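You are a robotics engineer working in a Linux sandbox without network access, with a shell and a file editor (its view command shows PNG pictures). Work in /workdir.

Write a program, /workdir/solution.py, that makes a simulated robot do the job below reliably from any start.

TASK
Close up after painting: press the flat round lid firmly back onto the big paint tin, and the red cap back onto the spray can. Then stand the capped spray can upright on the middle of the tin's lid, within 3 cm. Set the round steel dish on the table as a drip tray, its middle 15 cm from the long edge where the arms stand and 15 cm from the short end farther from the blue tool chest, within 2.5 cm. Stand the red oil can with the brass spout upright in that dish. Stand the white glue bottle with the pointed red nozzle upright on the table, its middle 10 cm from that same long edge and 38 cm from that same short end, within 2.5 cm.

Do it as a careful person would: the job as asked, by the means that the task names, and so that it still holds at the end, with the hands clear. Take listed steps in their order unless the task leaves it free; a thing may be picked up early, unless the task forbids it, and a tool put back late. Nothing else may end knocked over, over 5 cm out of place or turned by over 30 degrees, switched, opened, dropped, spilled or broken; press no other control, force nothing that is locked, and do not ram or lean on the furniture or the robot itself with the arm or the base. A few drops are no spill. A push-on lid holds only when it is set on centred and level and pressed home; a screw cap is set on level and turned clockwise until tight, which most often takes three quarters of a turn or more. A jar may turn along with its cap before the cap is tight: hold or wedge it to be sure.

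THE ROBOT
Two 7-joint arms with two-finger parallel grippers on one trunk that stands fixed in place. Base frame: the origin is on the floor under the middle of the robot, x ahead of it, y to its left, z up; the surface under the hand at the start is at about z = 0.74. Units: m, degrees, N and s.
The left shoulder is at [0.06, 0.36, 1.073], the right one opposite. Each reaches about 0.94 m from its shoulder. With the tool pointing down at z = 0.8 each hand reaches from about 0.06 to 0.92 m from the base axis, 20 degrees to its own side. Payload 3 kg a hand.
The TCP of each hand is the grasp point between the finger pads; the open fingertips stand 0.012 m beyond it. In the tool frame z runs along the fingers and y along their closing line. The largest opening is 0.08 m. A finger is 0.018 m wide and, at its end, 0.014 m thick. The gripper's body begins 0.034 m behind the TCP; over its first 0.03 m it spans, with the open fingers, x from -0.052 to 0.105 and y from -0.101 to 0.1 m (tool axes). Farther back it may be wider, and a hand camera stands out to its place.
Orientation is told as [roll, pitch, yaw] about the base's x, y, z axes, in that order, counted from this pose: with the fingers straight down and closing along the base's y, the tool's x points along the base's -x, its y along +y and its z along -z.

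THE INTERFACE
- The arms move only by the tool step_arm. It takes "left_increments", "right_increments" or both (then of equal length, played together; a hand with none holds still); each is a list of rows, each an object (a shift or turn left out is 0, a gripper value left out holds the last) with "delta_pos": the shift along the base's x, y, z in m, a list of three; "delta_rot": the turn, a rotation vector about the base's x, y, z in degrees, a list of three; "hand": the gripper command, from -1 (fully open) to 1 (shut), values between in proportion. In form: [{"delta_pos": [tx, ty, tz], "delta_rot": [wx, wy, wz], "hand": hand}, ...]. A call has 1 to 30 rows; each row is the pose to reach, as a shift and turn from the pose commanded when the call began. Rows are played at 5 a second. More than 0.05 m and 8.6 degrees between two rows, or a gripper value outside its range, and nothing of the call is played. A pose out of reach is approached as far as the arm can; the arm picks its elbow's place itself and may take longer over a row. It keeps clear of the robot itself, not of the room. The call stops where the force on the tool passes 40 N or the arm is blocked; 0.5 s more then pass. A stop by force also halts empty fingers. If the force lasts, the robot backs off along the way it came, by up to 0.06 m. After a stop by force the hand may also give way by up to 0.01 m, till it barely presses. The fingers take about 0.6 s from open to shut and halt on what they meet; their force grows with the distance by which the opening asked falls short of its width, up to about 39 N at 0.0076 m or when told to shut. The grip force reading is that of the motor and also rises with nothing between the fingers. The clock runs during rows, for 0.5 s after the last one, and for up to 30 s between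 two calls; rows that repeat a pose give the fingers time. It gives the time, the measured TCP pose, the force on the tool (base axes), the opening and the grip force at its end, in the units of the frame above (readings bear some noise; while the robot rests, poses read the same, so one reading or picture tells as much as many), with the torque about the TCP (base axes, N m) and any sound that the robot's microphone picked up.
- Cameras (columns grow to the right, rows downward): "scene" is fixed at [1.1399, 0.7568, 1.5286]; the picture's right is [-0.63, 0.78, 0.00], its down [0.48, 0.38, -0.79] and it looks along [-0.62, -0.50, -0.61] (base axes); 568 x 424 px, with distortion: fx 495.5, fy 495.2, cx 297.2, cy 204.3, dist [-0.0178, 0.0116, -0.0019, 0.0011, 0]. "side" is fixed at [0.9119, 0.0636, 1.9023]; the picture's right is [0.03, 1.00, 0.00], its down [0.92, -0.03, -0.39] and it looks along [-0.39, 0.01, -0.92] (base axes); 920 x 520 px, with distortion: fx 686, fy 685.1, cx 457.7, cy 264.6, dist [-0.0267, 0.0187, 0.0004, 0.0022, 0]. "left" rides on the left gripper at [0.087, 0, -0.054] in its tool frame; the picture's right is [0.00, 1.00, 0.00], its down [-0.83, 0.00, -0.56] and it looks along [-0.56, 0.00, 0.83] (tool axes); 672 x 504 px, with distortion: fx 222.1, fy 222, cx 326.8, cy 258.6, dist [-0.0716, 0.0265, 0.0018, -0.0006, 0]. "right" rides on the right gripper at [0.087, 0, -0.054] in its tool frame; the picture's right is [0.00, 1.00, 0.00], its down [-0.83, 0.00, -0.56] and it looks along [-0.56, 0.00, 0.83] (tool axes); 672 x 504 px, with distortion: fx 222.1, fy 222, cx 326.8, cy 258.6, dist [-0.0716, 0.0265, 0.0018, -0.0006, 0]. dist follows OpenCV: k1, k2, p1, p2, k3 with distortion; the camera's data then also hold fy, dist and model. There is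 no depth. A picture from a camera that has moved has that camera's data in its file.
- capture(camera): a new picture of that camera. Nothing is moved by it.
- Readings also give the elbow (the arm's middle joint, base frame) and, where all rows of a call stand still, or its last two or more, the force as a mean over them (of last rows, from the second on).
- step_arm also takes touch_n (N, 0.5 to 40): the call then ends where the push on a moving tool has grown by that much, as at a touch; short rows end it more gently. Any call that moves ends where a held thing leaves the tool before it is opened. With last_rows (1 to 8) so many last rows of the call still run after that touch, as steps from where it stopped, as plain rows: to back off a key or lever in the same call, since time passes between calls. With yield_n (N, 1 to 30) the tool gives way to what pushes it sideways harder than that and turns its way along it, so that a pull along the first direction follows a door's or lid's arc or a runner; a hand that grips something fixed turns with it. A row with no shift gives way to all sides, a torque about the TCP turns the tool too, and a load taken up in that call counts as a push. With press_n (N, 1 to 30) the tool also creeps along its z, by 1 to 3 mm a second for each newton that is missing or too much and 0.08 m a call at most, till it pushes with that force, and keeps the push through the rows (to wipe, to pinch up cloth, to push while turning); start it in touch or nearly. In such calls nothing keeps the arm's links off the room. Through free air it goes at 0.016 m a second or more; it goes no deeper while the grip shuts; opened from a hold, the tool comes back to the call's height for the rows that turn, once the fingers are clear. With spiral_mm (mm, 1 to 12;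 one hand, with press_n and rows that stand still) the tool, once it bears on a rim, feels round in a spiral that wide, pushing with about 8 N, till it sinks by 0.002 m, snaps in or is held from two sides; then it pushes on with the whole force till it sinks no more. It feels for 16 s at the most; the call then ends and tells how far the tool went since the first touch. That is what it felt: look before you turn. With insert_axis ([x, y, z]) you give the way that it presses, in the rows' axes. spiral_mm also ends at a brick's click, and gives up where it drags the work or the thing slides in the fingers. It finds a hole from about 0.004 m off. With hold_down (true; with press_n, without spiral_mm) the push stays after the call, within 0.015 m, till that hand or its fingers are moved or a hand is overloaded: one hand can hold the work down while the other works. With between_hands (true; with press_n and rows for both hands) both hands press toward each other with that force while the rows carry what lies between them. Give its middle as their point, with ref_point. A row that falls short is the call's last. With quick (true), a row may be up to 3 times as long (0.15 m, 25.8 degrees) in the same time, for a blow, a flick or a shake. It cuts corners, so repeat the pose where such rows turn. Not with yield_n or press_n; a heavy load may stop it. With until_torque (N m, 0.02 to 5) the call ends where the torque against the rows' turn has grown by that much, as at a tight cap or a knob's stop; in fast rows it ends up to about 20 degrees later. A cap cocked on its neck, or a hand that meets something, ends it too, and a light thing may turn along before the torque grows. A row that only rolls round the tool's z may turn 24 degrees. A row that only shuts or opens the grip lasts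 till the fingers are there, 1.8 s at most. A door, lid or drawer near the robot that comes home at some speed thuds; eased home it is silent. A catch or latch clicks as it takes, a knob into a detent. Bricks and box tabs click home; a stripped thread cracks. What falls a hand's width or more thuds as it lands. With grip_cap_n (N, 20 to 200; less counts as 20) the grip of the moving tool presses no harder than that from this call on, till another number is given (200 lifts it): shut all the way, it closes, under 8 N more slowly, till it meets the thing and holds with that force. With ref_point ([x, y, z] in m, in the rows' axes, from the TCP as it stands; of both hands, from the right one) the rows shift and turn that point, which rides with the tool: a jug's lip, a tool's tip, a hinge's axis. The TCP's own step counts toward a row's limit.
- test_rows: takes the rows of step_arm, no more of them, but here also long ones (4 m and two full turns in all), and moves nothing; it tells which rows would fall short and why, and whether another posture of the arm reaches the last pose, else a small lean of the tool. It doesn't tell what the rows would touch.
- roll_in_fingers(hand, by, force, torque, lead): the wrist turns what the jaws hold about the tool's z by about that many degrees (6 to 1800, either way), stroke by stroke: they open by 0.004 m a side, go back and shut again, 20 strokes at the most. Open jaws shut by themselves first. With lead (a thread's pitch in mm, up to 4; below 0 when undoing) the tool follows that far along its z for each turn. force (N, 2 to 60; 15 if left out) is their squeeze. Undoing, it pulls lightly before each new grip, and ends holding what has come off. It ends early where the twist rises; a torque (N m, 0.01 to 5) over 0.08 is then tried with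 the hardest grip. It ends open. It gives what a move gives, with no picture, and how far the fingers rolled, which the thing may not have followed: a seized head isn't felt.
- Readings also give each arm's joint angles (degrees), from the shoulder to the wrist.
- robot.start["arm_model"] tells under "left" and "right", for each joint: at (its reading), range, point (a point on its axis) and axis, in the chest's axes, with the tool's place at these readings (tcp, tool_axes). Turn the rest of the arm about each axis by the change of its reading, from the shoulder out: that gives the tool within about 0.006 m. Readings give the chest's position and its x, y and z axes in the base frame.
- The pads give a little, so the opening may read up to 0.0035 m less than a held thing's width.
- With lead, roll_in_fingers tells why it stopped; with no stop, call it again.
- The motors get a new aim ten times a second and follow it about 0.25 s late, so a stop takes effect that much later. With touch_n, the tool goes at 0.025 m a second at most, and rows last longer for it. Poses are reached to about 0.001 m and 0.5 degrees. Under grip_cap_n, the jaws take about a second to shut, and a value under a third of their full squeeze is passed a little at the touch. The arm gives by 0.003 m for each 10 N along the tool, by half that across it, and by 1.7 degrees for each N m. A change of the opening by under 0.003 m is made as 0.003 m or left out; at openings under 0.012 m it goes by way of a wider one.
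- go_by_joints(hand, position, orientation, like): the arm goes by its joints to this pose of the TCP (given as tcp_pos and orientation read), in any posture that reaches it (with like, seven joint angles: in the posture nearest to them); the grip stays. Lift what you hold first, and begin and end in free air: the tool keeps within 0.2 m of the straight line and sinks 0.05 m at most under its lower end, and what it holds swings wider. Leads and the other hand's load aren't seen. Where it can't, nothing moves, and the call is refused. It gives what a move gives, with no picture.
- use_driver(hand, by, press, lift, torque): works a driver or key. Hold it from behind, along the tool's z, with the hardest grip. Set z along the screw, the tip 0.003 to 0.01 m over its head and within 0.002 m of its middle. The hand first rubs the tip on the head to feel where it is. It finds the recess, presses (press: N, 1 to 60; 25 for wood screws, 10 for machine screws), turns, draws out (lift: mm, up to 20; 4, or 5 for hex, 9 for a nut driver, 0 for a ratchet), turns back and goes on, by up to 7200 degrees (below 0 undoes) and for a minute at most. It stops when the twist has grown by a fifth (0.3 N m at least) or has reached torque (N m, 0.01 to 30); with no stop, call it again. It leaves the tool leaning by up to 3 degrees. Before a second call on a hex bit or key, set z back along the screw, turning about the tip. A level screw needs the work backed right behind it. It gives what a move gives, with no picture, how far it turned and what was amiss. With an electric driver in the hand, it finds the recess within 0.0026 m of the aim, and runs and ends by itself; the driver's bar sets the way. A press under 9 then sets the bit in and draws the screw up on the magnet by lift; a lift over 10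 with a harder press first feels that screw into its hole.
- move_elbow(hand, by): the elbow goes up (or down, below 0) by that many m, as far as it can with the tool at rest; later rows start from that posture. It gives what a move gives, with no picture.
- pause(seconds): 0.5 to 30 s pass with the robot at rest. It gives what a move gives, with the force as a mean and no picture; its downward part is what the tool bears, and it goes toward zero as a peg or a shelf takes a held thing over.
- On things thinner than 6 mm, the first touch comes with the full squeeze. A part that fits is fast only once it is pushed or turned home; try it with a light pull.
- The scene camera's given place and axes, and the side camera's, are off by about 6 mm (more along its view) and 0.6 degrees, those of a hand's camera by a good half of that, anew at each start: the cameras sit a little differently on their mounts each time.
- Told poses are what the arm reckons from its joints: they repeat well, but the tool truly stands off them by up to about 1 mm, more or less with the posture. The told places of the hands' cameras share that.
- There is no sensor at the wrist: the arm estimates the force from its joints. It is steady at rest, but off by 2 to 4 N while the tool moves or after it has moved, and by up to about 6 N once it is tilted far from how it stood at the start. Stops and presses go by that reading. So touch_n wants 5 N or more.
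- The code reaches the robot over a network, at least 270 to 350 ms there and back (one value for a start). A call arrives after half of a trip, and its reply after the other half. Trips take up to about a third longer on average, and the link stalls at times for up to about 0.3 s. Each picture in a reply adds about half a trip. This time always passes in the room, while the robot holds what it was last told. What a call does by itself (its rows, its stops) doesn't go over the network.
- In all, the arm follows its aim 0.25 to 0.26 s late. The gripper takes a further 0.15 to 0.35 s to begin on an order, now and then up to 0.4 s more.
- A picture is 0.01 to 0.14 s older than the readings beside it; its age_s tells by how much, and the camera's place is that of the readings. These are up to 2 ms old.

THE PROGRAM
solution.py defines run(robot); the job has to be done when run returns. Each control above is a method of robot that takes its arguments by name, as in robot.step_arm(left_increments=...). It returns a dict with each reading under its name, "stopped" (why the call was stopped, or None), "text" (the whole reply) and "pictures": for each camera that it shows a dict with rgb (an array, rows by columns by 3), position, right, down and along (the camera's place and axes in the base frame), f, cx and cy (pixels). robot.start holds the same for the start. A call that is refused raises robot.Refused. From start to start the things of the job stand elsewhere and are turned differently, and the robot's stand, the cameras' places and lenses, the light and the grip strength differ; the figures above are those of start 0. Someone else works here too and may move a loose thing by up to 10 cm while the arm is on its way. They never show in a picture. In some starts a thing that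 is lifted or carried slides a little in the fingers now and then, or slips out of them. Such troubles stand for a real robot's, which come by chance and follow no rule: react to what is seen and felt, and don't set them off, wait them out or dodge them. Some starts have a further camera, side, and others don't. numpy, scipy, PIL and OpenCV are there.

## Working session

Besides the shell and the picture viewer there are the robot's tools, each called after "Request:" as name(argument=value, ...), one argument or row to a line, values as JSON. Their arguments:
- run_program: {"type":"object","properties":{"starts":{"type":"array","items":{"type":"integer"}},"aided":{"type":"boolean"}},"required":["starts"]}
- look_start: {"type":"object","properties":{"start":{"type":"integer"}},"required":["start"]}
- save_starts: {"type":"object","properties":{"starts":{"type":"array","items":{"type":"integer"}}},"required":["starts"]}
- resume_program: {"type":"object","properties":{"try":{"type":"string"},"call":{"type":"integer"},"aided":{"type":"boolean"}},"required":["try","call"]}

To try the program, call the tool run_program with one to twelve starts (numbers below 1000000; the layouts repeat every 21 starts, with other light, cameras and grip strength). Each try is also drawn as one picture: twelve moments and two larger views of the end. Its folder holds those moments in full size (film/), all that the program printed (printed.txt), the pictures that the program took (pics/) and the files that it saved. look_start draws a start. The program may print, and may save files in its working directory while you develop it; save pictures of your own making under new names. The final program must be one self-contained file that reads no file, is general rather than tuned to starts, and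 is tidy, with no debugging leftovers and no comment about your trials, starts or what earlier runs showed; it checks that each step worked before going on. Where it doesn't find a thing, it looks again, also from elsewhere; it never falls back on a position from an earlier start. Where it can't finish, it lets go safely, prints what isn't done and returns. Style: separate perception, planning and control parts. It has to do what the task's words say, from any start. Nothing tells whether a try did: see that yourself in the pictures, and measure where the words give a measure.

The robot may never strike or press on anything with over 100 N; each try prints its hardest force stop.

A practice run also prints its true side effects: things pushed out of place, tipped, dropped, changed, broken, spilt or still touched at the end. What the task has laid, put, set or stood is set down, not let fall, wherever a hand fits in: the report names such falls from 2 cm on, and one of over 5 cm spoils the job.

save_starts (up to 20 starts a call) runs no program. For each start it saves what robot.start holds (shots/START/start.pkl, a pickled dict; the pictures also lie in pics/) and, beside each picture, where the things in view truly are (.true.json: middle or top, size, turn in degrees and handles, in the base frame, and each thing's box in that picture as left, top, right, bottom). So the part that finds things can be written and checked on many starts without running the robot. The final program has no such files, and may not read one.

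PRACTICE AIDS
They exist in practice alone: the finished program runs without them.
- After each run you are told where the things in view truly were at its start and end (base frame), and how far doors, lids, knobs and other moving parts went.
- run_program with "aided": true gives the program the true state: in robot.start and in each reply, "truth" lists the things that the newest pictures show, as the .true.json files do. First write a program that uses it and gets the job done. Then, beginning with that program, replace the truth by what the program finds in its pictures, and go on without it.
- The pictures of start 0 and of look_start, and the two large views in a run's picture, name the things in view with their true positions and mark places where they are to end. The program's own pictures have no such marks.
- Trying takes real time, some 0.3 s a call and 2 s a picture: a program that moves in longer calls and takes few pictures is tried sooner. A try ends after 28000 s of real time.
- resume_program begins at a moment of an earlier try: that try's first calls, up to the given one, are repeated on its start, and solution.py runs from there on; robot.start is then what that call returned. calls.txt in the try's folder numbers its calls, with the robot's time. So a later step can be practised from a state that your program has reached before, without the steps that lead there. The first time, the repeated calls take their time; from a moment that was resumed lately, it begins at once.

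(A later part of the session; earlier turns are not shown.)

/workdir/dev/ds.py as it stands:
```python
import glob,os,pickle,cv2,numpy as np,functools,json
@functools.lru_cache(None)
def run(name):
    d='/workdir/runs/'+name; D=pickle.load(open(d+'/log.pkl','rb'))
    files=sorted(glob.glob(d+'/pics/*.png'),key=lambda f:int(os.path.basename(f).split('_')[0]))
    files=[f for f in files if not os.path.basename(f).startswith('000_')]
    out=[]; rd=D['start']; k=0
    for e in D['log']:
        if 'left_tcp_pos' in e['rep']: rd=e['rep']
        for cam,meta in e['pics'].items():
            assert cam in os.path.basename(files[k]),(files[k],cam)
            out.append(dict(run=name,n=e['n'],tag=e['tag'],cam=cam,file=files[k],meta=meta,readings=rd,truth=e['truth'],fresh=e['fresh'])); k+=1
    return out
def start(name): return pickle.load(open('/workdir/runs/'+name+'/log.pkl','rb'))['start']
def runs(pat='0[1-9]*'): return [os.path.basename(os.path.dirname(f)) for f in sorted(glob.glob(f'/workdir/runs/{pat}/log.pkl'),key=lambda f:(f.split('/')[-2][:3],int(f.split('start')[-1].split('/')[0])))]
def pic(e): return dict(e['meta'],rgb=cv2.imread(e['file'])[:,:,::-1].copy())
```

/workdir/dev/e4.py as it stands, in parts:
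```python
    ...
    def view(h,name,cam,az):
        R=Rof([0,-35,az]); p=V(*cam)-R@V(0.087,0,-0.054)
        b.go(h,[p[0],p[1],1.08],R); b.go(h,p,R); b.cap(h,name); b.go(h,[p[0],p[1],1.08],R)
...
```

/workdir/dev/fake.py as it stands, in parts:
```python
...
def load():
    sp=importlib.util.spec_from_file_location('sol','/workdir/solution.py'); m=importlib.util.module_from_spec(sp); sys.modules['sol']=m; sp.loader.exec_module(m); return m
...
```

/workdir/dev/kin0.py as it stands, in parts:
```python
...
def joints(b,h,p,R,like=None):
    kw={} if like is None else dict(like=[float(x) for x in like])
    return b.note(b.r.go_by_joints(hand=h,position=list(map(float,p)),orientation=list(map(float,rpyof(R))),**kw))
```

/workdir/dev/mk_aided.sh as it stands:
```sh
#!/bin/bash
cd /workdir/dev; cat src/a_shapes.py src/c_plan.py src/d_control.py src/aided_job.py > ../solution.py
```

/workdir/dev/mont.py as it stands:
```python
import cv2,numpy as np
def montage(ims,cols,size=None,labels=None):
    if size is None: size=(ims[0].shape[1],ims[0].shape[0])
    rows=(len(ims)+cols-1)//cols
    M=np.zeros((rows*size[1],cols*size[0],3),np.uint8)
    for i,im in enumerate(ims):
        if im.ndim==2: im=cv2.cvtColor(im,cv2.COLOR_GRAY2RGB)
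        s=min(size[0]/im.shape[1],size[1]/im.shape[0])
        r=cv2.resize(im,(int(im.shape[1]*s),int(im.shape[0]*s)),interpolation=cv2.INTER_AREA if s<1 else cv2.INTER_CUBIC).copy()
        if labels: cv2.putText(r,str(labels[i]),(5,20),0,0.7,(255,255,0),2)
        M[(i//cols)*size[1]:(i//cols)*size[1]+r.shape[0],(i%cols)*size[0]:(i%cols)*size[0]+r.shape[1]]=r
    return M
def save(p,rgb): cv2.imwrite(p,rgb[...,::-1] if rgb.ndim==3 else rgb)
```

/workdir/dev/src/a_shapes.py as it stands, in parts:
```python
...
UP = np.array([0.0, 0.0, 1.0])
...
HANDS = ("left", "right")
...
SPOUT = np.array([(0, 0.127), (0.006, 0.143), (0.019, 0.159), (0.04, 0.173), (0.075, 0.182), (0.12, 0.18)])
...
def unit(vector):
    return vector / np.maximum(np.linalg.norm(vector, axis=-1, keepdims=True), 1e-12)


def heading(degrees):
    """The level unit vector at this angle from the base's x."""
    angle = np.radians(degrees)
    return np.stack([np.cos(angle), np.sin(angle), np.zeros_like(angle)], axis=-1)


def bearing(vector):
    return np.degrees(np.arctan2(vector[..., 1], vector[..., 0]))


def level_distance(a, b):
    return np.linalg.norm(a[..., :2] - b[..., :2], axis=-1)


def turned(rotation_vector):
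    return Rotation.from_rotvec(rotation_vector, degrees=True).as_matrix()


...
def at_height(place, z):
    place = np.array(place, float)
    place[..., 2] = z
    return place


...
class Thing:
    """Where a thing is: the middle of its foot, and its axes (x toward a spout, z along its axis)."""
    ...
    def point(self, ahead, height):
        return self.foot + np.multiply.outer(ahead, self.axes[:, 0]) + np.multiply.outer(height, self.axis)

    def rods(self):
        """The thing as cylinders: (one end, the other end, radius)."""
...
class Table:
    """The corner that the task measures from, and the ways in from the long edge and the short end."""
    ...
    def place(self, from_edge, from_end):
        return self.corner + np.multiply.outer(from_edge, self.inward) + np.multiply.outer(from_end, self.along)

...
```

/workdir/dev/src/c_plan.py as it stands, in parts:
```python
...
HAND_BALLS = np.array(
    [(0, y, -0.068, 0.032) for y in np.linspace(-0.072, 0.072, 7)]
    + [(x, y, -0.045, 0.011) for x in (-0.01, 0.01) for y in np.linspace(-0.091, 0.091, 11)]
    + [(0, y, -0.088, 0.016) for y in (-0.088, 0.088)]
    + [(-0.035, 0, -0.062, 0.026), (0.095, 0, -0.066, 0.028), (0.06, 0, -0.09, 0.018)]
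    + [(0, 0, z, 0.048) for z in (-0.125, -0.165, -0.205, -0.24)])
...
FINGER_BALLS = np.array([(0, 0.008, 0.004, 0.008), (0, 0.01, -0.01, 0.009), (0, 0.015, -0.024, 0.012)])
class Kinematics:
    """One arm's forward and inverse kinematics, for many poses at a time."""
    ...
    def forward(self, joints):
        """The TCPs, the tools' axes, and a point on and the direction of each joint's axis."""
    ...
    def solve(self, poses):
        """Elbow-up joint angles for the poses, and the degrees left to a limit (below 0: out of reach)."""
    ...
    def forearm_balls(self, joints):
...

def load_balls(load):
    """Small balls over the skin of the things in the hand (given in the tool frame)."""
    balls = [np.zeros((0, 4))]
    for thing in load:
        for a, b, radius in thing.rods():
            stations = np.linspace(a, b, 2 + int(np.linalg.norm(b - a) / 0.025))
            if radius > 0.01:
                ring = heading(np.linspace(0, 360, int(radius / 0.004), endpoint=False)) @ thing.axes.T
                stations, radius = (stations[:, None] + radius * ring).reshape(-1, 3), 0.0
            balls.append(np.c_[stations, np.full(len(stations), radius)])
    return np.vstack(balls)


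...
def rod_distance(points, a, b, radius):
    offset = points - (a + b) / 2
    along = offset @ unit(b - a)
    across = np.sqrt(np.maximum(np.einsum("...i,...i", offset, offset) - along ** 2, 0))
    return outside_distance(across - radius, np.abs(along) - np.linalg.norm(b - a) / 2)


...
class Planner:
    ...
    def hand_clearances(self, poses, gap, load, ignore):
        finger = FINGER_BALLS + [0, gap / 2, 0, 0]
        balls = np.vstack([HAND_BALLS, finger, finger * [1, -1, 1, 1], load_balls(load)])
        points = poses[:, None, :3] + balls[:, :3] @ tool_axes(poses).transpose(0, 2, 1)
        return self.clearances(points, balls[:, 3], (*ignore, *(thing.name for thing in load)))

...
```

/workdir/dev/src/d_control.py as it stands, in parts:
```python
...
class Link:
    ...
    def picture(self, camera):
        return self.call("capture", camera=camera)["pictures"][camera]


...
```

```bash
cd /workdir/dev; cat > src/b_see.py <<'EOF'
# ======================================================================================
# Perception
# ======================================================================================

def ramp(value, low, high):
    return np.clip((value - low) / (high - low), 0, 1)


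def sample(image, pixels):
    """The image's values at these (column, row) places, interpolated."""
    flat = pixels.reshape(-1, 2).astype(np.float32)
    padded = np.resize(flat, (-(-max(len(flat), 1) // 1024), 1024, 2))
    values = cv2.remap(image, padded, None, cv2.INTER_LINEAR, borderMode=cv2.BORDER_REPLICATE)
    return values.reshape(-1, *image.shape[2:])[:len(flat)].reshape(pixels.shape[:-1] + image.shape[2:])


def white_of(rgb):
    """The colour of the lit table: the brightest of the large, smooth and nearly grey areas."""
    small = cv2.resize(rgb, None, fx=0.25, fy=0.25, interpolation=cv2.INTER_AREA).astype(np.float32)
    level = small.mean(2)
    rough = cv2.morphologyEx(level, cv2.MORPH_GRADIENT, np.ones((3, 3)))
    plain = small[(rough < 0.1 * level + 4) & (small.max(2) < 250)]
    blue = plain[:, 2] - 0.5 * plain[:, 0]
    return np.median(plain[blue >= np.percentile(blue, 85)], axis=0)
EOF
cat > cs.py <<'EOF'
import ds,cv2,numpy as np,pickle
exec(open('src/a_shapes.py').read()); exec(open('src/b_see.py').read())
def proj(p,X):
    Y=(X-np.array(p['position']))@np.array([p['right'],p['down'],p['along']]).T; x=Y[...,0]/Y[...,2]; y=Y[...,1]/Y[...,2]; k1,k2,p1,p2,_=p['dist']; r2=x*x+y*y; k=1+k1*r2+k2*r2*r2
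    return np.stack([p['f']*(x*k+2*p1*x*y+p2*(r2+2*x*x))+p['cx'],p['fy']*(y*k+p1*(r2+2*y*y)+2*p2*x*y)+p['cy']],-1),Y[...,2]>0
S={}
for r in ds.runs():
    E=ds.run(r); W={}
    for e in E[:10]: W.setdefault(e['cam'],[]).append(white_of(ds.pic(e)['rgb'][:420]))
    print(r,{c:(np.median(w,0).round().tolist(),(np.array(w)/np.array(w).mean(1,keepdims=True)).std(0).max().round(3).item()) for c,w in W.items()})
    for e in E[:10]:
        p=ds.pic(e); im=cv2.GaussianBlur(p['rgb'].astype(np.float32),(0,0),0.8)/np.median(W[e['cam']],0); T=e['truth']; eye=np.array(p['position'])
        def foot(n):
            c=np.array(T[n]['centre'])-[0,0,T[n]['size'][2]/2]
            return c+0.029*heading(T[n]['yaw']) if n=='oil' else c
        def front(n,r,z): f=foot(n); return f+r*unit(at_height(eye-f,0))+z*UP
        s=np.array(T['strip']['top'])
        pts={'dot':front('lid',0,0.003),'lid':front('lid',0.045,0.003),'paint':front('tin',0,0.14),'band':front('tin',0.073,0.147),'can':front('can',0.033,0.137),'oil':front('oil',0.033,0.074),'collar':front('oil',0.018,0.106),'gcap':front('glue',0.01,0.146),'floor':s-[0.17,0,0],'floor2':s-[0,0.62,0],'table':s-[0.11,0.4,0]}
        if 'cap' in T: pts['cap']=front('cap',0.025,0.048)
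        for k,X in pts.items():
            uv,ok=proj(p,X)
            if ok and 5<uv[0]<im.shape[1]-5 and 5<uv[1]<(310 if e['cam'] in('left','right') else im.shape[0]-5): S.setdefault(k,[]).append(im[int(uv[1]+.5),int(uv[0]+.5)])
np.set_printoptions(precision=2,suppress=True,linewidth=200)
for k,v in S.items():
    v=np.array(v); m=v.max(1)+0.05; q=[3,15,50,85,97]
    print(f'{k:7s}',len(v),'max',np.percentile(m-0.05,q),'R-G',np.percentile((v[:,0]-v[:,1])/m,q),'G-B',np.percentile((v[:,1]-v[:,2])/m,q))
EOF
python3 cs.py
```

```text
010_start1 {'left': ([180.0, 177.0, 174.0], 0.004999999888241291), 'right': ([166.0, 166.0, 166.0], 0.003000000026077032), 'scene': ([195.0, 196.0, 194.0], 0.0), 'side': ([171.0, 172.0, 172.0], 0.0)}
010_start2 {'left': ([222.0, 220.0, 218.0], 0.004999999888241291), 'right': ([208.0, 212.0, 214.0], 0.003000000026077032), 'scene': ([229.0, 223.0, 221.0], 0.0), 'side': ([216.0, 220.0, 225.0], 0.0)}
010_start3 {'left': ([188.0, 196.0, 198.0], 0.004000000189989805), 'right': ([200.0, 199.0, 196.0], 0.003000000026077032), 'scene': ([207.0, 217.0, 223.0], 0.0), 'side': ([212.0, 217.0, 218.0], 0.0)}
011_start4 {'left': ([199.0, 196.0, 198.0], 0.004999999888241291), 'right': ([207.0, 214.0, 216.0], 0.003000000026077032), 'scene': ([200.0, 203.0, 203.0], 0.0), 'side': ([178.0, 211.0, 231.0], 0.0)}
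011_start5 {'left': ([227.0, 222.0, 212.0], 0.006000000052154064), 'right': ([216.0, 216.0, 204.0], 0.004999999888241291), 'scene': ([236.0, 236.0, 225.0], 0.0), 'side': ([207.0, 205.0, 194.0], 0.0)}
011_start6 {'left': ([197.0, 199.0, 192.0], 0.004000000189989805), 'right': ([214.0, 210.0, 205.0], 0.003000000026077032), 'scene': ([193.0, 194.0, 195.0], 0.0), 'side': ([193.0, 192.0, 197.0], 0.0)}
011_start7 {'left': ([207.0, 209.0, 214.0], 0.004000000189989805), 'right': ([222.0, 225.0, 230.0], 0.03099999949336052), 'scene': ([205.0, 212.0, 224.0], 0.0), 'side': ([201.0, 208.0, 212.0], 0.0)}
011_start8 {'left': ([212.0, 211.0, 204.0], 0.00800000037997961), 'right': ([229.0, 228.0, 223.0], 0.004000000189989805), 'scene': ([185.0, 186.0, 183.0], 0.0), 'side': ([188.0, 188.0, 187.0], 0.0)}
011_start9 {'left': ([201.0, 202.0, 203.0], 0.006000000052154064), 'right': ([202.0, 204.0, 216.0], 0.0020000000949949026), 'scene': ([217.0, 220.0, 226.0], 0.0), 'side': ([194.0, 200.0, 204.0], 0.0)}
011_start10 {'left': ([186.0, 192.0, 196.0], 0.007000000216066837), 'right': ([206.0, 217.0, 226.0], 0.003000000026077032), 'scene': ([204.0, 203.0, 208.0], 0.0), 'side': ([214.0, 220.0, 227.0], 0.0)}
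011_start11 {'left': ([154.0, 164.0, 165.0], 0.004000000189989805), 'right': ([183.0, 193.0, 198.0], 0.006000000052154064), 'scene': ([176.0, 185.0, 192.0], 0.0), 'side': ([162.0, 174.0, 182.0], 0.0)}
011_start12 {'left': ([174.0, 176.0, 172.0], 0.004000000189989805), 'right': ([165.0, 176.0, 181.0], 0.004000000189989805), 'scene': ([172.0, 175.0, 172.0], 0.0), 'side': ([187.0, 185.0, 180.0], 0.0)}
011_start13 {'left': ([196.0, 195.0, 196.0], 0.004999999888241291), 'right': ([173.0, 178.0, 178.0], 0.0020000000949949026), 'scene': ([200.0, 200.0, 198.0], 0.0), 'side': ([171.0, 175.0, 175.0], 0.0)}
011_start14 {'left': ([208.0, 204.0, 199.0], 0.007000000216066837), 'right': ([212.0, 209.0, 204.0], 0.004000000189989805), 'scene': ([216.0, 209.0, 203.0], 0.0), 'side': ([212.0, 203.0, 194.0], 0.0)}
011_start15 {'left': ([162.0, 158.0, 158.0], 0.004000000189989805), 'right': ([153.0, 151.0, 152.0], 0.003000000026077032), 'scene': ([156.0, 147.0, 142.0], 0.0), 'side': ([164.0, 169.0, 168.0], 0.0)}
dot     116 max [0.69 0.73 0.79 0.84 0.87] R-G [-0.11 -0.1  -0.09 -0.09 -0.05] G-B [0.11 0.12 0.13 0.14 0.15]
lid     128 max [0.4  0.45 0.52 0.73 0.94] R-G [0.01 0.03 0.06 0.08 0.09] G-B [0.02 0.03 0.08 0.1  0.11]
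can     94 max [0.4  0.46 0.58 0.76 0.89] R-G [0.02 0.11 0.43 0.65 0.69] G-B [0.   0.01 0.03 0.05 0.06]
floor   117 max [0.08 0.18 0.41 0.54 0.6 ] R-G [0.03 0.06 0.09 0.11 0.13] G-B [0.05 0.09 0.14 0.16 0.18]
table   100 max [0.35 0.79 0.89 0.96 1.02] R-G [-0.01 -0.    0.    0.01  0.08] G-B [-0.01  0.    0.01  0.01  0.06]
cap     126 max [0.51 0.67 0.81 0.87 0.93] R-G [0.42 0.64 0.7  0.74 0.77] G-B [0.01 0.02 0.03 0.03 0.05]
floor2  77 max [0.47 0.55 0.64 0.72 0.77] R-G [0.03 0.04 0.05 0.06 0.07] G-B [0.06 0.07 0.09 0.11 0.12]
paint   66 max [0.76 0.8  0.85 0.92 1.09] R-G [-0.12 -0.11 -0.1  -0.09 -0.03] G-B [0.08 0.11 0.12 0.13 0.14]
band    82 max [0.31 0.37 0.49 0.74 0.96] R-G [-0.3  -0.2  -0.09  0.    0.03] G-B [0.02 0.05 0.14 0.23 0.33]
oil     103 max [0.45 0.5  0.59 0.74 0.82] R-G [0.51 0.56 0.6  0.62 0.65] G-B [0.01 0.02 0.03 0.05 0.06]
collar  92 max [0.4  0.46 0.6  0.76 1.  ] R-G [0.13 0.17 0.21 0.49 0.62] G-B [0.02 0.11 0.26 0.3  0.33]
gcap    68 max [0.44 0.53 0.62 0.85 0.95] R-G [0.11 0.45 0.59 0.65 0.66] G-B [0.   0.01 0.02 0.03 0.06]
```

```bash
cd /workdir/dev; cat > src/b_see.py <<'EOF'
# ======================================================================================
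# Perception
# ======================================================================================

TINTS = ("red", "sage", "green", "brass", "black")

# What each thing looks like: profiles turned about its axis, from the foot up and round the top.
# A row is (radius, height, colour of the band up to the next row), in mm. Colours outside TINTS
# say only where there is an edge. Each profile comes with the share to which it is flattened.
PROFILES = {
    "tin": [(1, [(73, 2, "label"), (73, 125, "green"), (73, 152, "steel"), (74, 156, "steel"),
                 (66, 156, "steel"), (66, 140, "sage"), (0, 140, "")])],
    "lid": [(1, [(73.5, 1, "steel"), (73, 3, "steel"), (22, 2, "sage"), (0, 2, "")])],
    "cap": [(1, [(0, 0, "red"), (33, 0, "red"), (32.5, 48, "red"), (29.5, 51, "red"), (0, 51, "")])],
    "can": [(1, [(0, 0, "steel"), (33, 0, "label"), (33, 120, "red"), (33, 140, "steel"), (33, 146, "steel"),
                 (27, 155, "steel"), (16, 163, "steel"), (7, 163, "steel"), (7, 179, "steel"), (0, 179, "")])],
    "dish": [(1, [(62, 3, "steel"), (73, 39, "steel"), (75, 41, "steel"), (72, 41, "steel"),
                  (60, 8, "floor"), (0, 8, "")])],
    "oil": [(1, [(0, 0, "red"), (38.5, 0, "red"), (38.5, 64, "red"), (17, 96, "brass"), (19, 97, "brass"),
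                 (19, 108, "brass"), (8.5, 112, "brass"), (8.5, 127, "")])],
    "glue": [(0.64, [(33, 2, "white"), (33, 12, "black"), (33, 65, "red"), (33, 85, "white"), (33, 95, "")]),
             (1, [(14, 132, "red"), (14, 149, "red"), (5.5, 150, "red"), (2.5, 175, "")])],
}
SPOUT_RADIUS = 0.004


def ramp(value, low, high):
    return np.clip((value - low) / (high - low), 0, 1)


def sample(image, pixels):
    """The image's values at these (column, row) places, interpolated."""
    flat = pixels.reshape(-1, 2).astype(np.float32)
    padded = np.resize(flat, (len(flat) // 1024 + 1, 1024, 2))
    values = cv2.remap(image, padded, None, cv2.INTER_LINEAR, borderMode=cv2.BORDER_REPLICATE)
    return values.reshape(-1, *image.shape[2:])[:len(flat)].reshape(pixels.shape[:-1] + image.shape[2:])


def white_of(rgb):
    """The colour of the lit table: the lightest and coolest of the smooth, nearly grey areas."""
    small = cv2.resize(rgb, None, fx=0.25, fy=0.25, interpolation=cv2.INTER_AREA).astype(np.float32)
    level = small.max(2)
    rough = cv2.morphologyEx(level, cv2.MORPH_GRADIENT, np.ones((3, 3)))
    plain = (rough < 0.1 * level + 4) & (level < 252) & (small.min(2) > 0.8 * level)
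    greys = small[plain] if plain.any() else small.reshape(-1, 3)
    coolness = greys[:, 2] - 0.5 * greys[:, 0]
    return np.median(greys[coolness >= np.percentile(coolness, 80)], axis=0)


@dataclass(eq=False)
class Camera:
    """What is learnt about a camera: its whites, and its shift and turn (radians) on its mount."""
    whites: list = field(default_factory=list)
    offset: np.ndarray = field(default_factory=lambda: np.zeros(6))


class View:
    """One picture: its geometry, its colours, the directions of its edges and what the robot hides."""

    def __init__(self, picture, camera, on_hand, robot_balls):
        self.camera, self.on_hand = camera, on_hand
        self.told_eye = np.array(picture["position"])
        self.told_axes = Rotation.from_matrix([picture[key] for key in ("right", "down", "along")]).as_matrix()
        self.focal = np.array([picture["f"], picture.get("fy", picture["f"])])
        self.centre = np.array([picture["cx"], picture["cy"]])
        self.distortion = picture.get("dist", [0.0] * 5)
        self.colours = cv2.GaussianBlur(picture["rgb"] / np.median(camera.whites, axis=0), (0, 0), 0.7)
        self.colours = self.colours.astype(np.float32)
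        self.tints = self.find_tints()
        self.grain = self.find_grain()
        self.clear = self.find_clear(robot_balls)

    def find_tints(self):
        red, green, blue = cv2.split(cv2.GaussianBlur(self.colours, (0, 0), 0.7))
        level = np.maximum(np.maximum(red, green), blue) + 0.05
        warm, yellow = (red - green) / level, (green - blue) / level
        return np.dstack([
            ramp(warm, 0.2, 0.45) * ramp(yellow, 0.2, 0.1),
            ramp(warm, -0.02, -0.07) * ramp(yellow, 0.03, 0.08) * ramp(warm, -0.28, -0.18) * ramp(level, 0.25, 0.4),
            ramp(warm, -0.05, -0.15) * ramp(yellow, 0.05, 0.15),
            ramp(yellow, 0.15, 0.24) * ramp(warm, 0.05, 0.12) * ramp(warm, 0.42, 0.3),
            ramp(level, 0.45, 0.33) * ramp(np.abs(warm), 0.3, 0.15)])

    def find_grain(self):
        """The edges' direction as a doubled angle, with a length near 1 on a clean edge."""
        across, down = (cv2.Sobel(self.colours, cv2.CV_32F, *order, scale=1 / 8) for order in ((1, 0), (0, 1)))
        xx, xy, yy = (cv2.GaussianBlur((a * b).sum(2), (0, 0), 1.5)
                      for a, b in ((across, across), (across, down), (down, down)))
        return np.dstack([xx - yy, 2 * xy]) / (xx + yy + 1e-3)[..., None]

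    def find_clear(self, robot_balls):
        clear = np.zeros(self.colours.shape[:2], np.float32)
        palm_row = int(self.centre[1] + 0.74 * self.focal[1]) if self.on_hand else -3
        clear[3:palm_row, 3:-3] = 1
        pixels, depths = self.project(robot_balls[:, :3])
        for pixel, depth, ball in zip(pixels, depths, robot_balls):
            if depth > 1.5 * ball[3] and pixel[0] > -1e3:
                radius = self.focal[0] * ball[3] * np.linalg.norm(ball[:3] - self.eye) / depth ** 2
                cv2.circle(clear, tuple(map(int, pixel)), int(radius) + 4, 0, cv2.FILLED)
        return clear

    @property
    def eye(self):
        return self.told_eye + self.camera.offset[:3] @ self.told_axes

    def project(self, points):
        """Pixels and depths; what lies behind the camera or far outside its view lands far off."""
        axes = Rotation.from_rotvec(-self.camera.offset[3:]).as_matrix() @ self.told_axes
        local = (points - self.eye) @ axes.T
        depth = np.maximum(local[..., 2], 1e-3)
        x, y = local[..., 0] / depth, local[..., 1] / depth
        k1, k2, p1, p2, k3 = self.distortion
        r2 = x * x + y * y
        scale = 1 + r2 * (k1 + r2 * (k2 + r2 * k3)) + 2 * (p1 * y + p2 * x)
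        pixels = np.stack([x * scale + p2 * r2, y * scale + p1 * r2], axis=-1) * self.focal + self.centre
        pixels[r2 > 5] = -1e4
        return pixels, depth

    def trace(self, points, tangents):
        """For points on edges: pixels, the edges' outward normals, pixels per metre, and which are in view."""
        pixels, depth = self.project(points)
        run = unit(self.project(points + 1e-3 * tangents)[0] - pixels)
        return pixels, run[..., ::-1] * [-1, 1], self.focal[0] / depth, sample(self.clear, pixels) > 0.99

    def edge_evidence(self, pixels, normals, reach, tints):
        """From -1 to 1: how much these look like edges, with the given tint (-1: any) on the inner side."""
        step = normals * reach[..., None]
        change = sample(self.tints, pixels - step) - sample(self.tints, pixels + step)
        tinted = np.take_along_axis(change, np.maximum(tints, 0)[..., None], axis=-1)[..., 0]
        grain, x, y = sample(self.grain, pixels), normals[..., 0], normals[..., 1]
        return np.where(tints >= 0, tinted, grain[..., 0] * (x * x - y * y) + grain[..., 1] * 2 * x * y)


def band_edges(rows, index, eyes, spacing):
    """The two sides and the two rims of one band of a profile: (points, tangents, seen) for each."""
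    def facing(band, rays):
        (r0, z0), (r1, z1) = rows[band][:2], rows[band + 1][:2]
        return (z1 - z0) * ((eyes * rays).sum(-1) - r0) > (r1 - r0) * (eyes[..., 2] - z0)

    (r0, z0, colour), (r1, z1, _) = rows[index:index + 2]
    if z1 - z0 > 0.004:
        count = int(np.ceil(np.hypot(r1 - r0, z1 - z0) / spacing))
        shares = ((np.arange(count) + 0.5) / count)[:, None]
        cosine = (r0 + (r1 - r0) / (z1 - z0) * (eyes[..., 2] - z0)) / (np.hypot(eyes[..., 0], eyes[..., 1]) + 1e-9)
        for side in (1, -1):
            rays = heading(bearing(eyes) + side * np.degrees(np.arccos(np.clip(cosine, -1, 1))))
            slope = (r1 - r0) * rays + (z1 - z0) * UP
            yield r0 * rays + z0 * UP + shares * slope, side * unit(slope), np.abs(cosine) < 0.95
    for radius, z, neighbour, side in ((r0, z0, index - 1, 1), (r1, z1, index + 1, -1)):
        if radius > 0.005:
            count = max(6, int(2 * np.pi * radius / spacing))
            rays = heading(np.arange(count) * 360 / count)[None]
            seen = facing(index, rays)
            if 0 <= neighbour < len(rows) - 1:
                other = rows[neighbour][2]
                if other == colour or (colour not in TINTS and (other in TINTS or side < 0)):
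                    seen &= ~facing(neighbour, rays)
            yield radius * rays + z * UP, side * np.cross(UP, rays), seen


def outline(name, eyes, spacing):
    """A thing's edges in its own frame, seen from each of the eyes: points, tangents, tints and which show."""
    pieces = []
    eyes = eyes[:, None]
    for flatness, profile in PROFILES[name]:
        rows, squash = [(r / 1000, z / 1000, colour) for r, z, colour in profile], np.array([1, flatness, 1])
        rim_radius, rim_height, _ = max(reversed(rows), key=lambda row: row[1])
        for index, (_, z, colour) in enumerate(rows[:-1]):
            for points, tangents, seen in band_edges(rows, index, eyes / squash, spacing):
                if max(row[1] for row in rows[:index + 1]) == rim_height:
                    share = (rim_height - points[..., 2:]) / np.maximum(eyes[..., 2:] - points[..., 2:], 1e-6)
                    seen = seen & (level_distance(points, share * (points - eyes)) < rim_radius + 0.001 + (share[..., 0] == 0))
                pieces.append((points * squash, tangents * squash, colour, seen))
    if name == "oil":
        line = spread_line(np.c_[SPOUT[:, 0], 0 * SPOUT[:, 0], SPOUT[:, 1]], spacing)
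        middles, runs = (line[1:] + line[:-1]) / 2, unit(np.diff(line, axis=0))
        aside = unit(np.cross(runs, eyes - middles))
        pieces += [(middles + side * SPOUT_RADIUS * aside, side * runs, "brass", True) for side in (1, -1)]
    columns = [[], [], [], []]
    for points, tangents, colour, seen in pieces:
        shape = (len(eyes), points.shape[-2])
        tint = TINTS.index(colour) if colour in TINTS else -1
        for column, value, tail in zip(columns, (points, tangents, tint, seen), ((3,), (3,), (), ())):
            column.append(np.broadcast_to(value, shape + tail))
    return [np.concatenate(column, axis=1) for column in columns]


def spread_line(line, spacing):
    lengths = np.r_[0, np.cumsum(np.linalg.norm(np.diff(line, axis=0), axis=1))]
    stations = np.linspace(0, lengths[-1], 2 + int(lengths[-1] / spacing))
    return np.stack([np.interp(stations, lengths, column) for column in line.T], axis=1)
EOF
cat > pv.py <<'EOF'
# offline helpers for perception work
import ds,cv2,numpy as np,pickle,sys,time
from mont import *
for f in ('a_shapes','b_see','c_plan'): exec(open(f'/workdir/dev/src/{f}.py').read())
np.set_printoptions(precision=4,suppress=True,linewidth=200)
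def true_thing(T,n):
    t=T[n]; c=np.array(t['centre']); ax=turned(UP*(t['yaw']+180))
    if n=='oil': c=c-0.029*ax[:,0]
    f=c-UP*t['size'][2]/2
    if abs(f[2]-0.74)<0.002: f[2]=0.74
    return Thing(n,f,ax)
def true_table(T): return Table(np.array(T['strip']['top'])-[0.13,0.57,0],heading(0.),heading(90.))
def draw(view,things,im=None,zoom=1,col=None):
    im=cv2.resize(np.clip(view.colours*200,0,255).astype(np.uint8),None,fx=zoom,fy=zoom,interpolation=cv2.INTER_CUBIC) if im is None else im
    for th in things:
        P,T,C,S=[a[0] for a in outline(th.name,((view.eye-th.foot)@th.axes)[None],0.006)]
        px,n,sc,ok=view.trace(th.foot+P@th.axes.T,T@th.axes.T)
        for p,q,c in zip(px[ok&S],n[ok&S],C[ok&S]):
            p=(p+0.5)*zoom-0.5; cv2.line(im,tuple(np.round(p).astype(int).tolist()),tuple(np.round(p+3*q).astype(int).tolist()),col or [(0,255,255),(255,0,255),(255,255,0),(0,0,255),(255,128,0),(0,255,0)][c],1)
    return im
def crop(view,th,size=300,extra=()):
    P=outline(th.name,((view.eye-th.foot)@th.axes)[None],0.02)[0][0]; px=view.project(th.foot+P@th.axes.T)[0]; px=px[px[:,0]>-1e3]
    H,W=view.colours.shape[:2]
    if not len(px): return np.zeros((size,size,3),np.uint8)
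    lo=np.clip(px.min(0)-10,0,[W-20,H-20]); hi=np.clip(px.max(0)+10,lo+20,[W,H]); z=min(4,size/(hi-lo).max())
    im=draw(view,[th,*extra],zoom=z); return im[int(lo[1]*z):int(hi[1]*z),int(lo[0]*z):int(hi[0]*z)]
EOF
python3 - <<'EOF'
from pv import *
E=ds.run('011_start5'); cams={c:Camera([white_of(ds.pic(e)['rgb']) for e in E[:10] if e['cam']==c]) for c in ('left','right','scene','side')}
def V(e): return View(ds.pic(e),cams[e['cam']],e['cam'] in HANDS,np.zeros((0,4)))
by={}
for e in E:
    if e['cam'] in HANDS: by.setdefault(e['tag'],[]).append(e)
ims=[]
for e,n in [(by['survey'][2],'tin'),(by['survey'][4],'tin'),(by['lid over tin'][0],'tin'),(by['lid hover'][0],'lid'),(by['cap hover'][0],'cap'),(by['survey'][7],'can'),(by['cap over goal'][0],'can'),(by['dish hover'][0],'dish'),(by['dish over goal'][0],'dish'),(by['oil hover'][0],'oil'),(by['survey'][3],'oil'),(by['glue hover'][0],'glue'),(by['glue over goal'][0],'glue'),(by['survey'][5],'glue'),(by['survey'][8-8],'can')]:
    ims.append(crop(V(e),true_thing(e['truth'],n),330))
save('v/a.png',montage(ims,5,(330,330)))
EOF
```

```text
(no output)
```

View /workdir/dev/v/a.png

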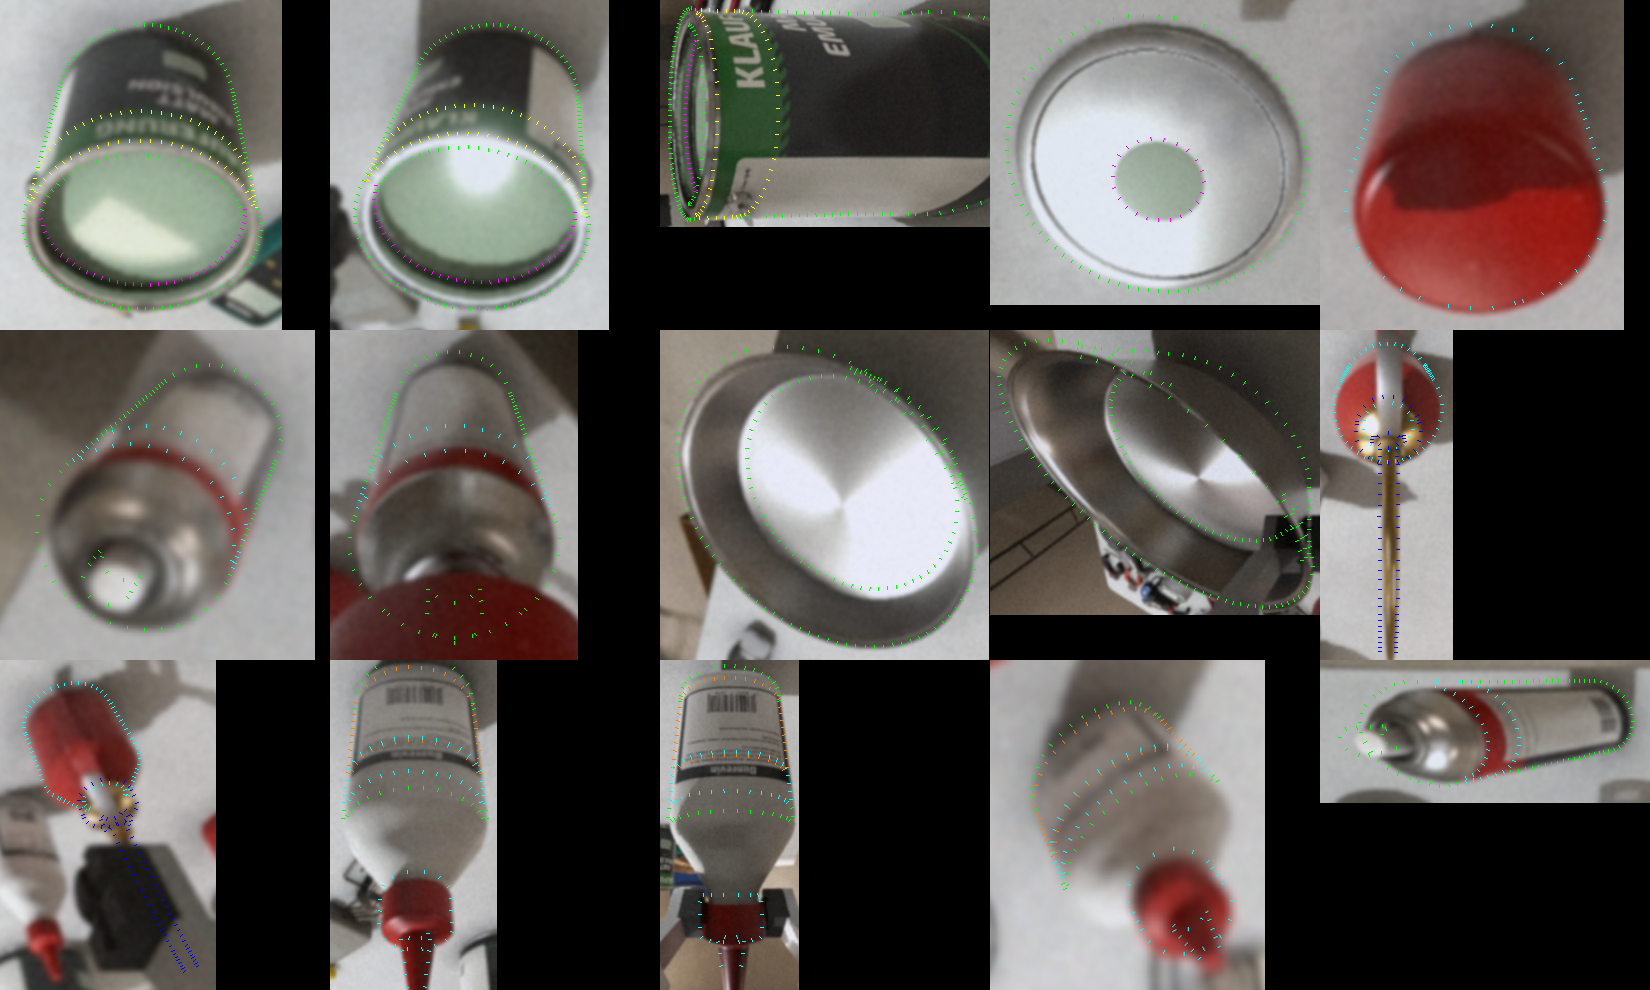

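```bash
cd /workdir/dev; python3 - <<'EOF'
p='src/b_see.py'; s=open(p).read()
s=s.replace('''(73, 125, "green"), (73, 152''','''(73, 125, "?"), (73, 139, "green"), (73, 152''')
s=s.replace('''(33, 120, "red"), (33, 140''','''(33, 120, "?"), (33, 131, "red"), (33, 140''')
s=s.replace('''(33, 12, "black"), (33, 65, "red"), (33, 85, "white"), (33, 95, "")''','''(33, 12, "label"), (33, 83, "white"), (33, 95, "white"), (17, 125, "")''')
s=s.replace('''TINTS = ("red", "sage", "green", "brass", "black")''','''TINTS = ("red", "sage", "green", "brass")''')
s=s.replace(''',
            ramp(level, 0.45, 0.33) * ramp(np.abs(warm), 0.3, 0.15)])''','])')
s=s.replace('''if other == colour or (colour''','''if other == colour or "?" in (colour, other) or (colour''')
s+='''

def likeness(views, name, feet, axes, spacing=0.016, reach=0.005):
    """For each pose of a thing (feet, axes): how well the views show it there, from about 0 to 1."""
    total, count = np.zeros(len(feet)), np.zeros(len(feet))
    for view in views:
        points, tangents, tints, seen = outline(name, np.einsum("hi,hij->hj", view.eye - feet, axes), spacing)
        pose = np.nonzero(seen)[0]
        points, tangents = ((part @ axes.transpose(0, 2, 1))[seen] for part in (points, tangents))
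        pixels, normals, scale, in_view = view.trace(points + feet[pose], tangents)
        evidence = view.edge_evidence(pixels, normals, np.maximum(reach * scale, 2), tints[seen])
        weights = np.where(tints[seen] >= 0, TINT_WEIGHT[name], 1)
        total += np.bincount(pose, weights * in_view * evidence, len(feet))
        count += np.bincount(pose, weights * (0.85 * in_view + 0.15), len(feet))
    return total / np.maximum(count, 1)


def hidden(points, eye, things):
    """Which of the points lie behind one of the things, seen from the eye."""
    stops = np.arange(0.002, min(0.4, np.linalg.norm(points - eye, axis=1).min()), 0.008)
    rays = points[:, None] + unit(eye - points)[:, None] * stops[:, None]
    behind = np.zeros(len(points), bool)
    for thing in things:
        if np.linalg.norm(rays - thing.point(0, 0.1), axis=-1).min() < 0.16:
            for rod in thing.rods():
                behind |= (rod_distance(rays, *rod) < 0.001).any(1)
    return behind


@dataclass(frozen=True, eq=False)
class Edges:
    """Edges found in a view: the thing's own points, the pixels they were seen at, normals and weights."""
    view: View
    name: str
    points: np.ndarray
    pixels: np.ndarray
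    normals: np.ndarray
    weights: np.ndarray


def find_edges(view, thing, others, slack):
    """Slide the thing's outline over the picture by up to slack, then snap each point to its edge."""
    points, tangents, tints, seen = (part[0] for part in outline(thing.name, ((view.eye - thing.foot) @ thing.axes)[None], 0.004))
    placed = thing.foot + points @ thing.axes.T
    pixels, normals, scale, in_view = view.trace(placed, tangents @ thing.axes.T)
    seen = seen & in_view
    if seen.any():
        seen[seen] = ~hidden(placed[seen], view.eye, others)
    if seen.sum() < 12:
        return None
    points, pixels, normals, tints, scale = points[seen], pixels[seen], normals[seen], tints[seen], np.median(scale[seen])
    slide, snap = int(2 * slack * scale), int(2 * max(2.0, (0.001 + 0.3 * slack) * scale))
    middle = slide + snap + 4
    lines = pixels[:, None] + normals[:, None] * np.arange(-middle, middle + 1)[:, None] / 2
    strength = edge_strength(view, lines, tints)
    shifts = np.mgrid[-slide:slide + 1, -slide:slide + 1].reshape(2, -1).T[::1 + 2 * (slide > 12)]
    shifts = shifts[np.linalg.norm(shifts, axis=1) <= slide]
    stations = middle + np.rint(normals @ shifts.T).astype(int)
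    support = np.take_along_axis(ndimage.gaussian_filter1d(strength, snap / 2, axis=1), stations, axis=1).sum(0)
    away = (np.arange(2 * middle + 1) - stations[:, np.argmax(support), None]) / snap
    peaks = np.where((strength >= ndimage.maximum_filter1d(strength, 3, axis=1)) & (np.abs(away) <= 1), strength, 0)
    best, rank = np.argmax(peaks * (1 - 0.5 * away ** 2), axis=1), np.arange(len(points))
    before, weights, after = strength[rank, best - 1], peaks[rank, best], strength[rank, best + 1]
    fine = np.clip(0.5 * (after - before) / np.maximum(2 * weights - before - after, 1e-6), -0.5, 0.5)
    return Edges(view, thing.name, points, pixels + normals * (best + fine - middle)[:, None] / 2, normals, weights)


def edge_strength(view, lines, tints):
    """Along lines of half-pixel steps that run outward across edges: how much each step is that edge."""
    def slope(values, blur):
        return ndimage.gaussian_filter1d(values, blur, axis=1, order=1, mode="nearest")

    colours = sample(view.colours, lines)
    contrast = np.tanh(np.linalg.norm(slope(colours, 1), axis=2) / 0.03)
    tint = sample(view.tints, lines)[np.arange(len(lines)), :, np.maximum(tints, 0)]
    chroma = np.einsum("ksc,kc->ks", colours, TINT_AXES[np.maximum(tints, 0)])
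    fading = np.tanh(-slope(chroma, 1.5) / 0.2) * ramp(-slope(tint, 4), 0.01, 0.05)
    return np.where(tints[:, None] >= 0, 2 * np.maximum(fading, 0), 0.5 * contrast)


def adjust(found, things, freedoms, cameras=()):
    """Move the things, and the cameras on their mounts, so that the outlines meet the edges found."""
    columns = {key: slice(6 * rank, 6 * rank + 6) for rank, key in enumerate((*freedoms, *cameras))}
    rates, misses, weights = [], [], []
    for edges in found:
        view, thing = edges.view, things[edges.name]
        arms = edges.points @ thing.axes.T
        pixels = view.project(thing.foot + arms + 1e-4 * np.eye(4, 3, -1)[:, None])[0]
        pull = ((pixels[1:] - pixels[0]) * edges.normals).sum(2).T / 1e-4
        rate = np.zeros((len(arms), 6 * len(columns)))
        if edges.name in columns:
            rate[:, columns[edges.name]] = np.hstack([pull, np.cross(arms, pull)])
        if view.camera in columns:
            swing = np.cross(thing.foot + arms - view.eye, pull)
            rate[:, columns[view.camera]] = -np.hstack([pull @ view.told_axes.T, swing @ view.told_axes.T])
        rates.append(rate)
        misses.append(((edges.pixels - pixels[0]) * edges.normals).sum(1))
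        weights.append(edges.weights * 40 / (40 + edges.weights.sum()))
    rates, misses, weights = np.vstack(rates), np.concatenate(misses), np.concatenate(weights)
    stiffness = np.concatenate([*freedoms.values(), *(MOUNT_PLAY for _ in cameras)]) ** -2.0
    bias = np.concatenate([np.zeros(6 * len(freedoms)), *(camera.offset for camera in cameras)])
    change = np.zeros(len(bias))
    for tolerance in (4, 2, 1, 0.7, 0.7):
        weighted = rates.T * weights / (1 + ((misses - rates @ change) / tolerance) ** 2)
        change = np.linalg.solve(weighted @ rates + np.diag(stiffness), weighted @ misses - stiffness * bias)
    for camera in cameras:
        camera.offset = camera.offset + change[columns[camera]]
    for name in freedoms:
        shift, turn = change[columns[name]].reshape(2, 3)
        things[name] = Thing(name, things[name].foot + shift, turned(np.degrees(turn)) @ things[name].axes)


def fit(views, things, freedoms, cameras=(), slacks=(0.008, 0.003, 0.001), fixed=()):
    """Fit the things named in freedoms to the views; changes things in place."""
    for slack in slacks:
        found = [find_edges(view, things[name], [thing for thing in things.values() if thing.name != name],
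                            slack * (1 if view.on_hand or not cameras else 3))
                 for view in views for name in (*freedoms, *fixed)]
        found = [edges for edges in found if edges is not None]
        if found:
            adjust(found, things, freedoms, cameras)
'''
s=s.replace('SPOUT_RADIUS = 0.004\n','''SPOUT_RADIUS = 0.004
TINT_AXES = np.array([(2, -1, -1), (-5, 9, -4), (-4, 7, -3), (2, 1, -3)])
TINT_WEIGHT = {"tin": 2, "lid": 6, "cap": 1, "can": 4, "dish": 1, "oil": 1, "glue": 3}

# How far a fit may shift (x, y, z) and turn (radians about x, y, z) what it fits.
STANDING = np.array([0.02, 0.02, 1e-6, 1e-6, 1e-6, 0.3])
LOOSE = np.array([0.02, 0.02, 0.02, 0.2, 0.2, 0.2])
MOUNT_PLAY = np.array([0.003, 0.003, 0.004, 0.006, 0.006, 0.006])
''')
open(p,'w').write(s)

p='src/c_plan.py'; s=open(p).read()
s=s.replace('''

def load_balls(load):''','''
    def body_balls(self, joints, gap):
        """The whole arm as balls in the base frame, for one set of joint angles."""
        tcp, tool, points, _ = (part[0] for part in self.forward(joints[None]))
        hand = gripper_balls(gap)
        forearm, radii = self.forearm_balls(joints[None])
        upper_arm = np.vstack([np.linspace(points[3], points[1], 5), np.linspace(points[1], points[1] - 0.3 * UP, 4)])
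        return np.vstack([np.c_[tcp + hand[:, :3] @ tool.T, hand[:, 3]], np.c_[forearm[0], radii],
                          np.c_[upper_arm, np.full(9, 0.075)]])


def gripper_balls(gap):
    finger = FINGER_BALLS + [0, gap / 2, 0, 0]
    return np.vstack([HAND_BALLS, finger, finger * [1, -1, 1, 1]])


def load_balls(load):''')
s=s.replace('''        finger = FINGER_BALLS + [0, gap / 2, 0, 0]
        balls = np.vstack([HAND_BALLS, finger, finger * [1, -1, 1, 1], load_balls(load)])''','''        balls = np.vstack([gripper_balls(gap), load_balls(load)])''')
open(p,'w').write(s)
EOF
cat >> pv.py <<'EOF'
class Run:
    def __init__(s,name):
        s.name=name; s.E=ds.run(name); s.start=ds.start(name); s.K={h:Kinematics(s.start,h) for h in HANDS}
        s.cams={c:Camera([white_of(ds.pic(e)['rgb']) for e in s.E[:10] if e['cam']==c]) for c in ('left','right','scene','side')}
    def view(s,e):
        r=e['readings']; balls=np.vstack([s.K[h].body_balls(np.radians(r[h+'_joint angles']),r[h+'_finger_gap']) for h in HANDS])
        return View(ds.pic(e),s.cams[e['cam']],e['cam'] in HANDS,balls)
    def things(s,e): return {n:true_thing(e['truth'],n) for n in e['truth'] if n!='strip'}
    def good(s,e): return [n for n in e['fresh'] if n!='strip' and e['truth'][n]['tilt']==0]
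    def true_cal(s):
        import os
        f=f'/tmp/cal_{s.name}.pkl'
        if not os.path.exists(f):
            EV=[(e,s.view(e)) for e in s.E[:60] if e['cam'] in HANDS or e['tag'] in('survey','end')]
            for slack in (0.008,0.003,0.001):
                found=[]; th={}
                for i,(e,v) in enumerate(EV):
                    T=s.things(e)
                    for n in s.good(e):
                        ed=find_edges(v,T[n],[t for k,t in T.items() if k!=n],slack*(1 if v.on_hand else 3))
                        if ed: found.append(replace(ed,name=(n,i))); th[(n,i)]=T[n]
                adjust(found,th,{},list(s.cams.values()))
            pickle.dump({c:k.offset for c,k in s.cams.items()},open(f,'wb'))
        return pickle.load(open(f,'rb'))
    def use_true_cal(s):
        for c,o in s.true_cal().items(): s.cams[c].offset=o
        return s
EOF
export OMP_NUM_THREADS=1 OPENBLAS_NUM_THREADS=1; python3 - <<'EOF'
from pv import *
for r in ds.runs():
    t=time.time(); R=Run(r).use_true_cal(); print(r,round(time.time()-t),*[np.r_[R.cams[c].offset[:3]*1000,np.degrees(R.cams[c].offset[3:])].round(2) for c in ('left','right','scene')])
ims=[]
for e in (R.E[2],R.E[3],R.E[8],R.E[9],R.E[16],R.E[22]):
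    v=R.view(e); im=draw(v,R.things(e).values()); im[v.clear==0]=im[v.clear==0]//2+np.uint8([0,0,80]); ims.append(im)
save('v/a.png',montage(ims,3,(600,450)))
EOF
```

```text
010_start1 8 [-0.73  0.55 -0.15 -0.22  0.45  0.3 ] [0.15 0.75 4.73 0.29 0.2  0.12] [ 1.36  0.59 -6.65  0.16  0.36 -0.09]
010_start2 8 [ 1.64 -2.9   0.54 -0.25 -0.01 -0.08] [-0.44  1.61  3.54  0.11  0.29  0.25] [ 3.13  2.02  3.38 -0.35  0.06 -0.16]
010_start3 8 [-0.29  1.96  5.02 -0.24  0.11  0.29] [-0.46  3.57 -0.46  0.12  0.21  0.16] [ 0.27  2.55 -9.87 -0.04 -0.05 -0.3 ]
011_start4 9 [ 0.31 -1.19  6.78 -0.01  0.41  0.01] [-1.12  0.91 -2.53  0.31  0.27 -0.13] [-0.54 -1.74  2.17 -0.57 -0.22  0.38]
011_start5 8 [-0.16  0.08 -2.78  0.21 -0.06  0.04] [-1.13 -2.31  0.18  0.03  0.1   0.07] [-4.14 -2.09 -1.38  0.24 -0.58 -0.05]
011_start6 8 [-3.85 -0.43 -1.69 -0.22  0.35  0.16] [-2.06 -0.79 -2.38 -0.56 -0.21  0.06] [ 0.02 -1.27  9.46 -0.07  0.76 -0.24]
011_start7 8 [ 0.97 -0.47  3.18 -0.34 -0.02  0.08] [ 1.43  0.18 -6.05 -0.05  0.34  0.27] [-3.26  0.65 -0.18 -0.3  -0.71 -0.42]
011_start8 9 [ 1.25  0.01 -5.17 -0.09 -0.07 -0.14] [ 0.65  1.34  0.92  0.02  0.09 -0.09] [ 1.69 -0.62  2.89  0.15 -0.02  0.19]
011_start9 9 [-4.62  1.85 -1.99  0.43 -0.13 -0.05] [ 0.69  3.69  1.27  0.19  0.19 -0.  ] [ 1.15 -1.17  1.77 -0.28  0.27  0.23]
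011_start10 9 [-0.67 -0.28  1.79 -0.41  0.36 -0.02] [ 3.37  0.03 -1.01  0.01  0.25  0.02] [ 2.51 -2.36  9.42 -0.59 -0.11 -0.71]
011_start11 8 [-1.68  2.63  1.61 -0.37  0.28  0.39] [ 0.99  0.35  0.8  -0.08  0.28 -0.09] [-4.28 -1.37  6.32  0.25 -0.25 -0.21]
011_start12 9 [-0.91  2.77  2.51  0.27 -0.02 -0.32] [-1.51 -2.58  0.64  0.01 -0.08 -0.17] [-1.23  2.15  4.26 -0.6   0.2  -0.21]
011_start13 8 [-0.49 -1.58 -1.63  0.05 -0.26  0.13] [-1.65  0.8   2.91  0.07 -0.25  0.15] [-1.23 -3.32  0.86 -0.64 -0.2   0.6 ]
011_start14 8 [ 1.13 -1.04 -3.09 -0.39  0.44  0.2 ] [ 3.92 -1.57 -3.56 -0.14  0.3  -0.15] [ 1.61 -0.61  4.   -0.02  0.44 -0.05]
011_start15 7 [-0.63  1.75 -0.67 -0.29 -0.16 -0.38] [-1.17  4.84  1.25 -0.01  0.21  0.3 ] [ 0.84  0.76 -0.51 -0.14  0.23 -0.18]
```

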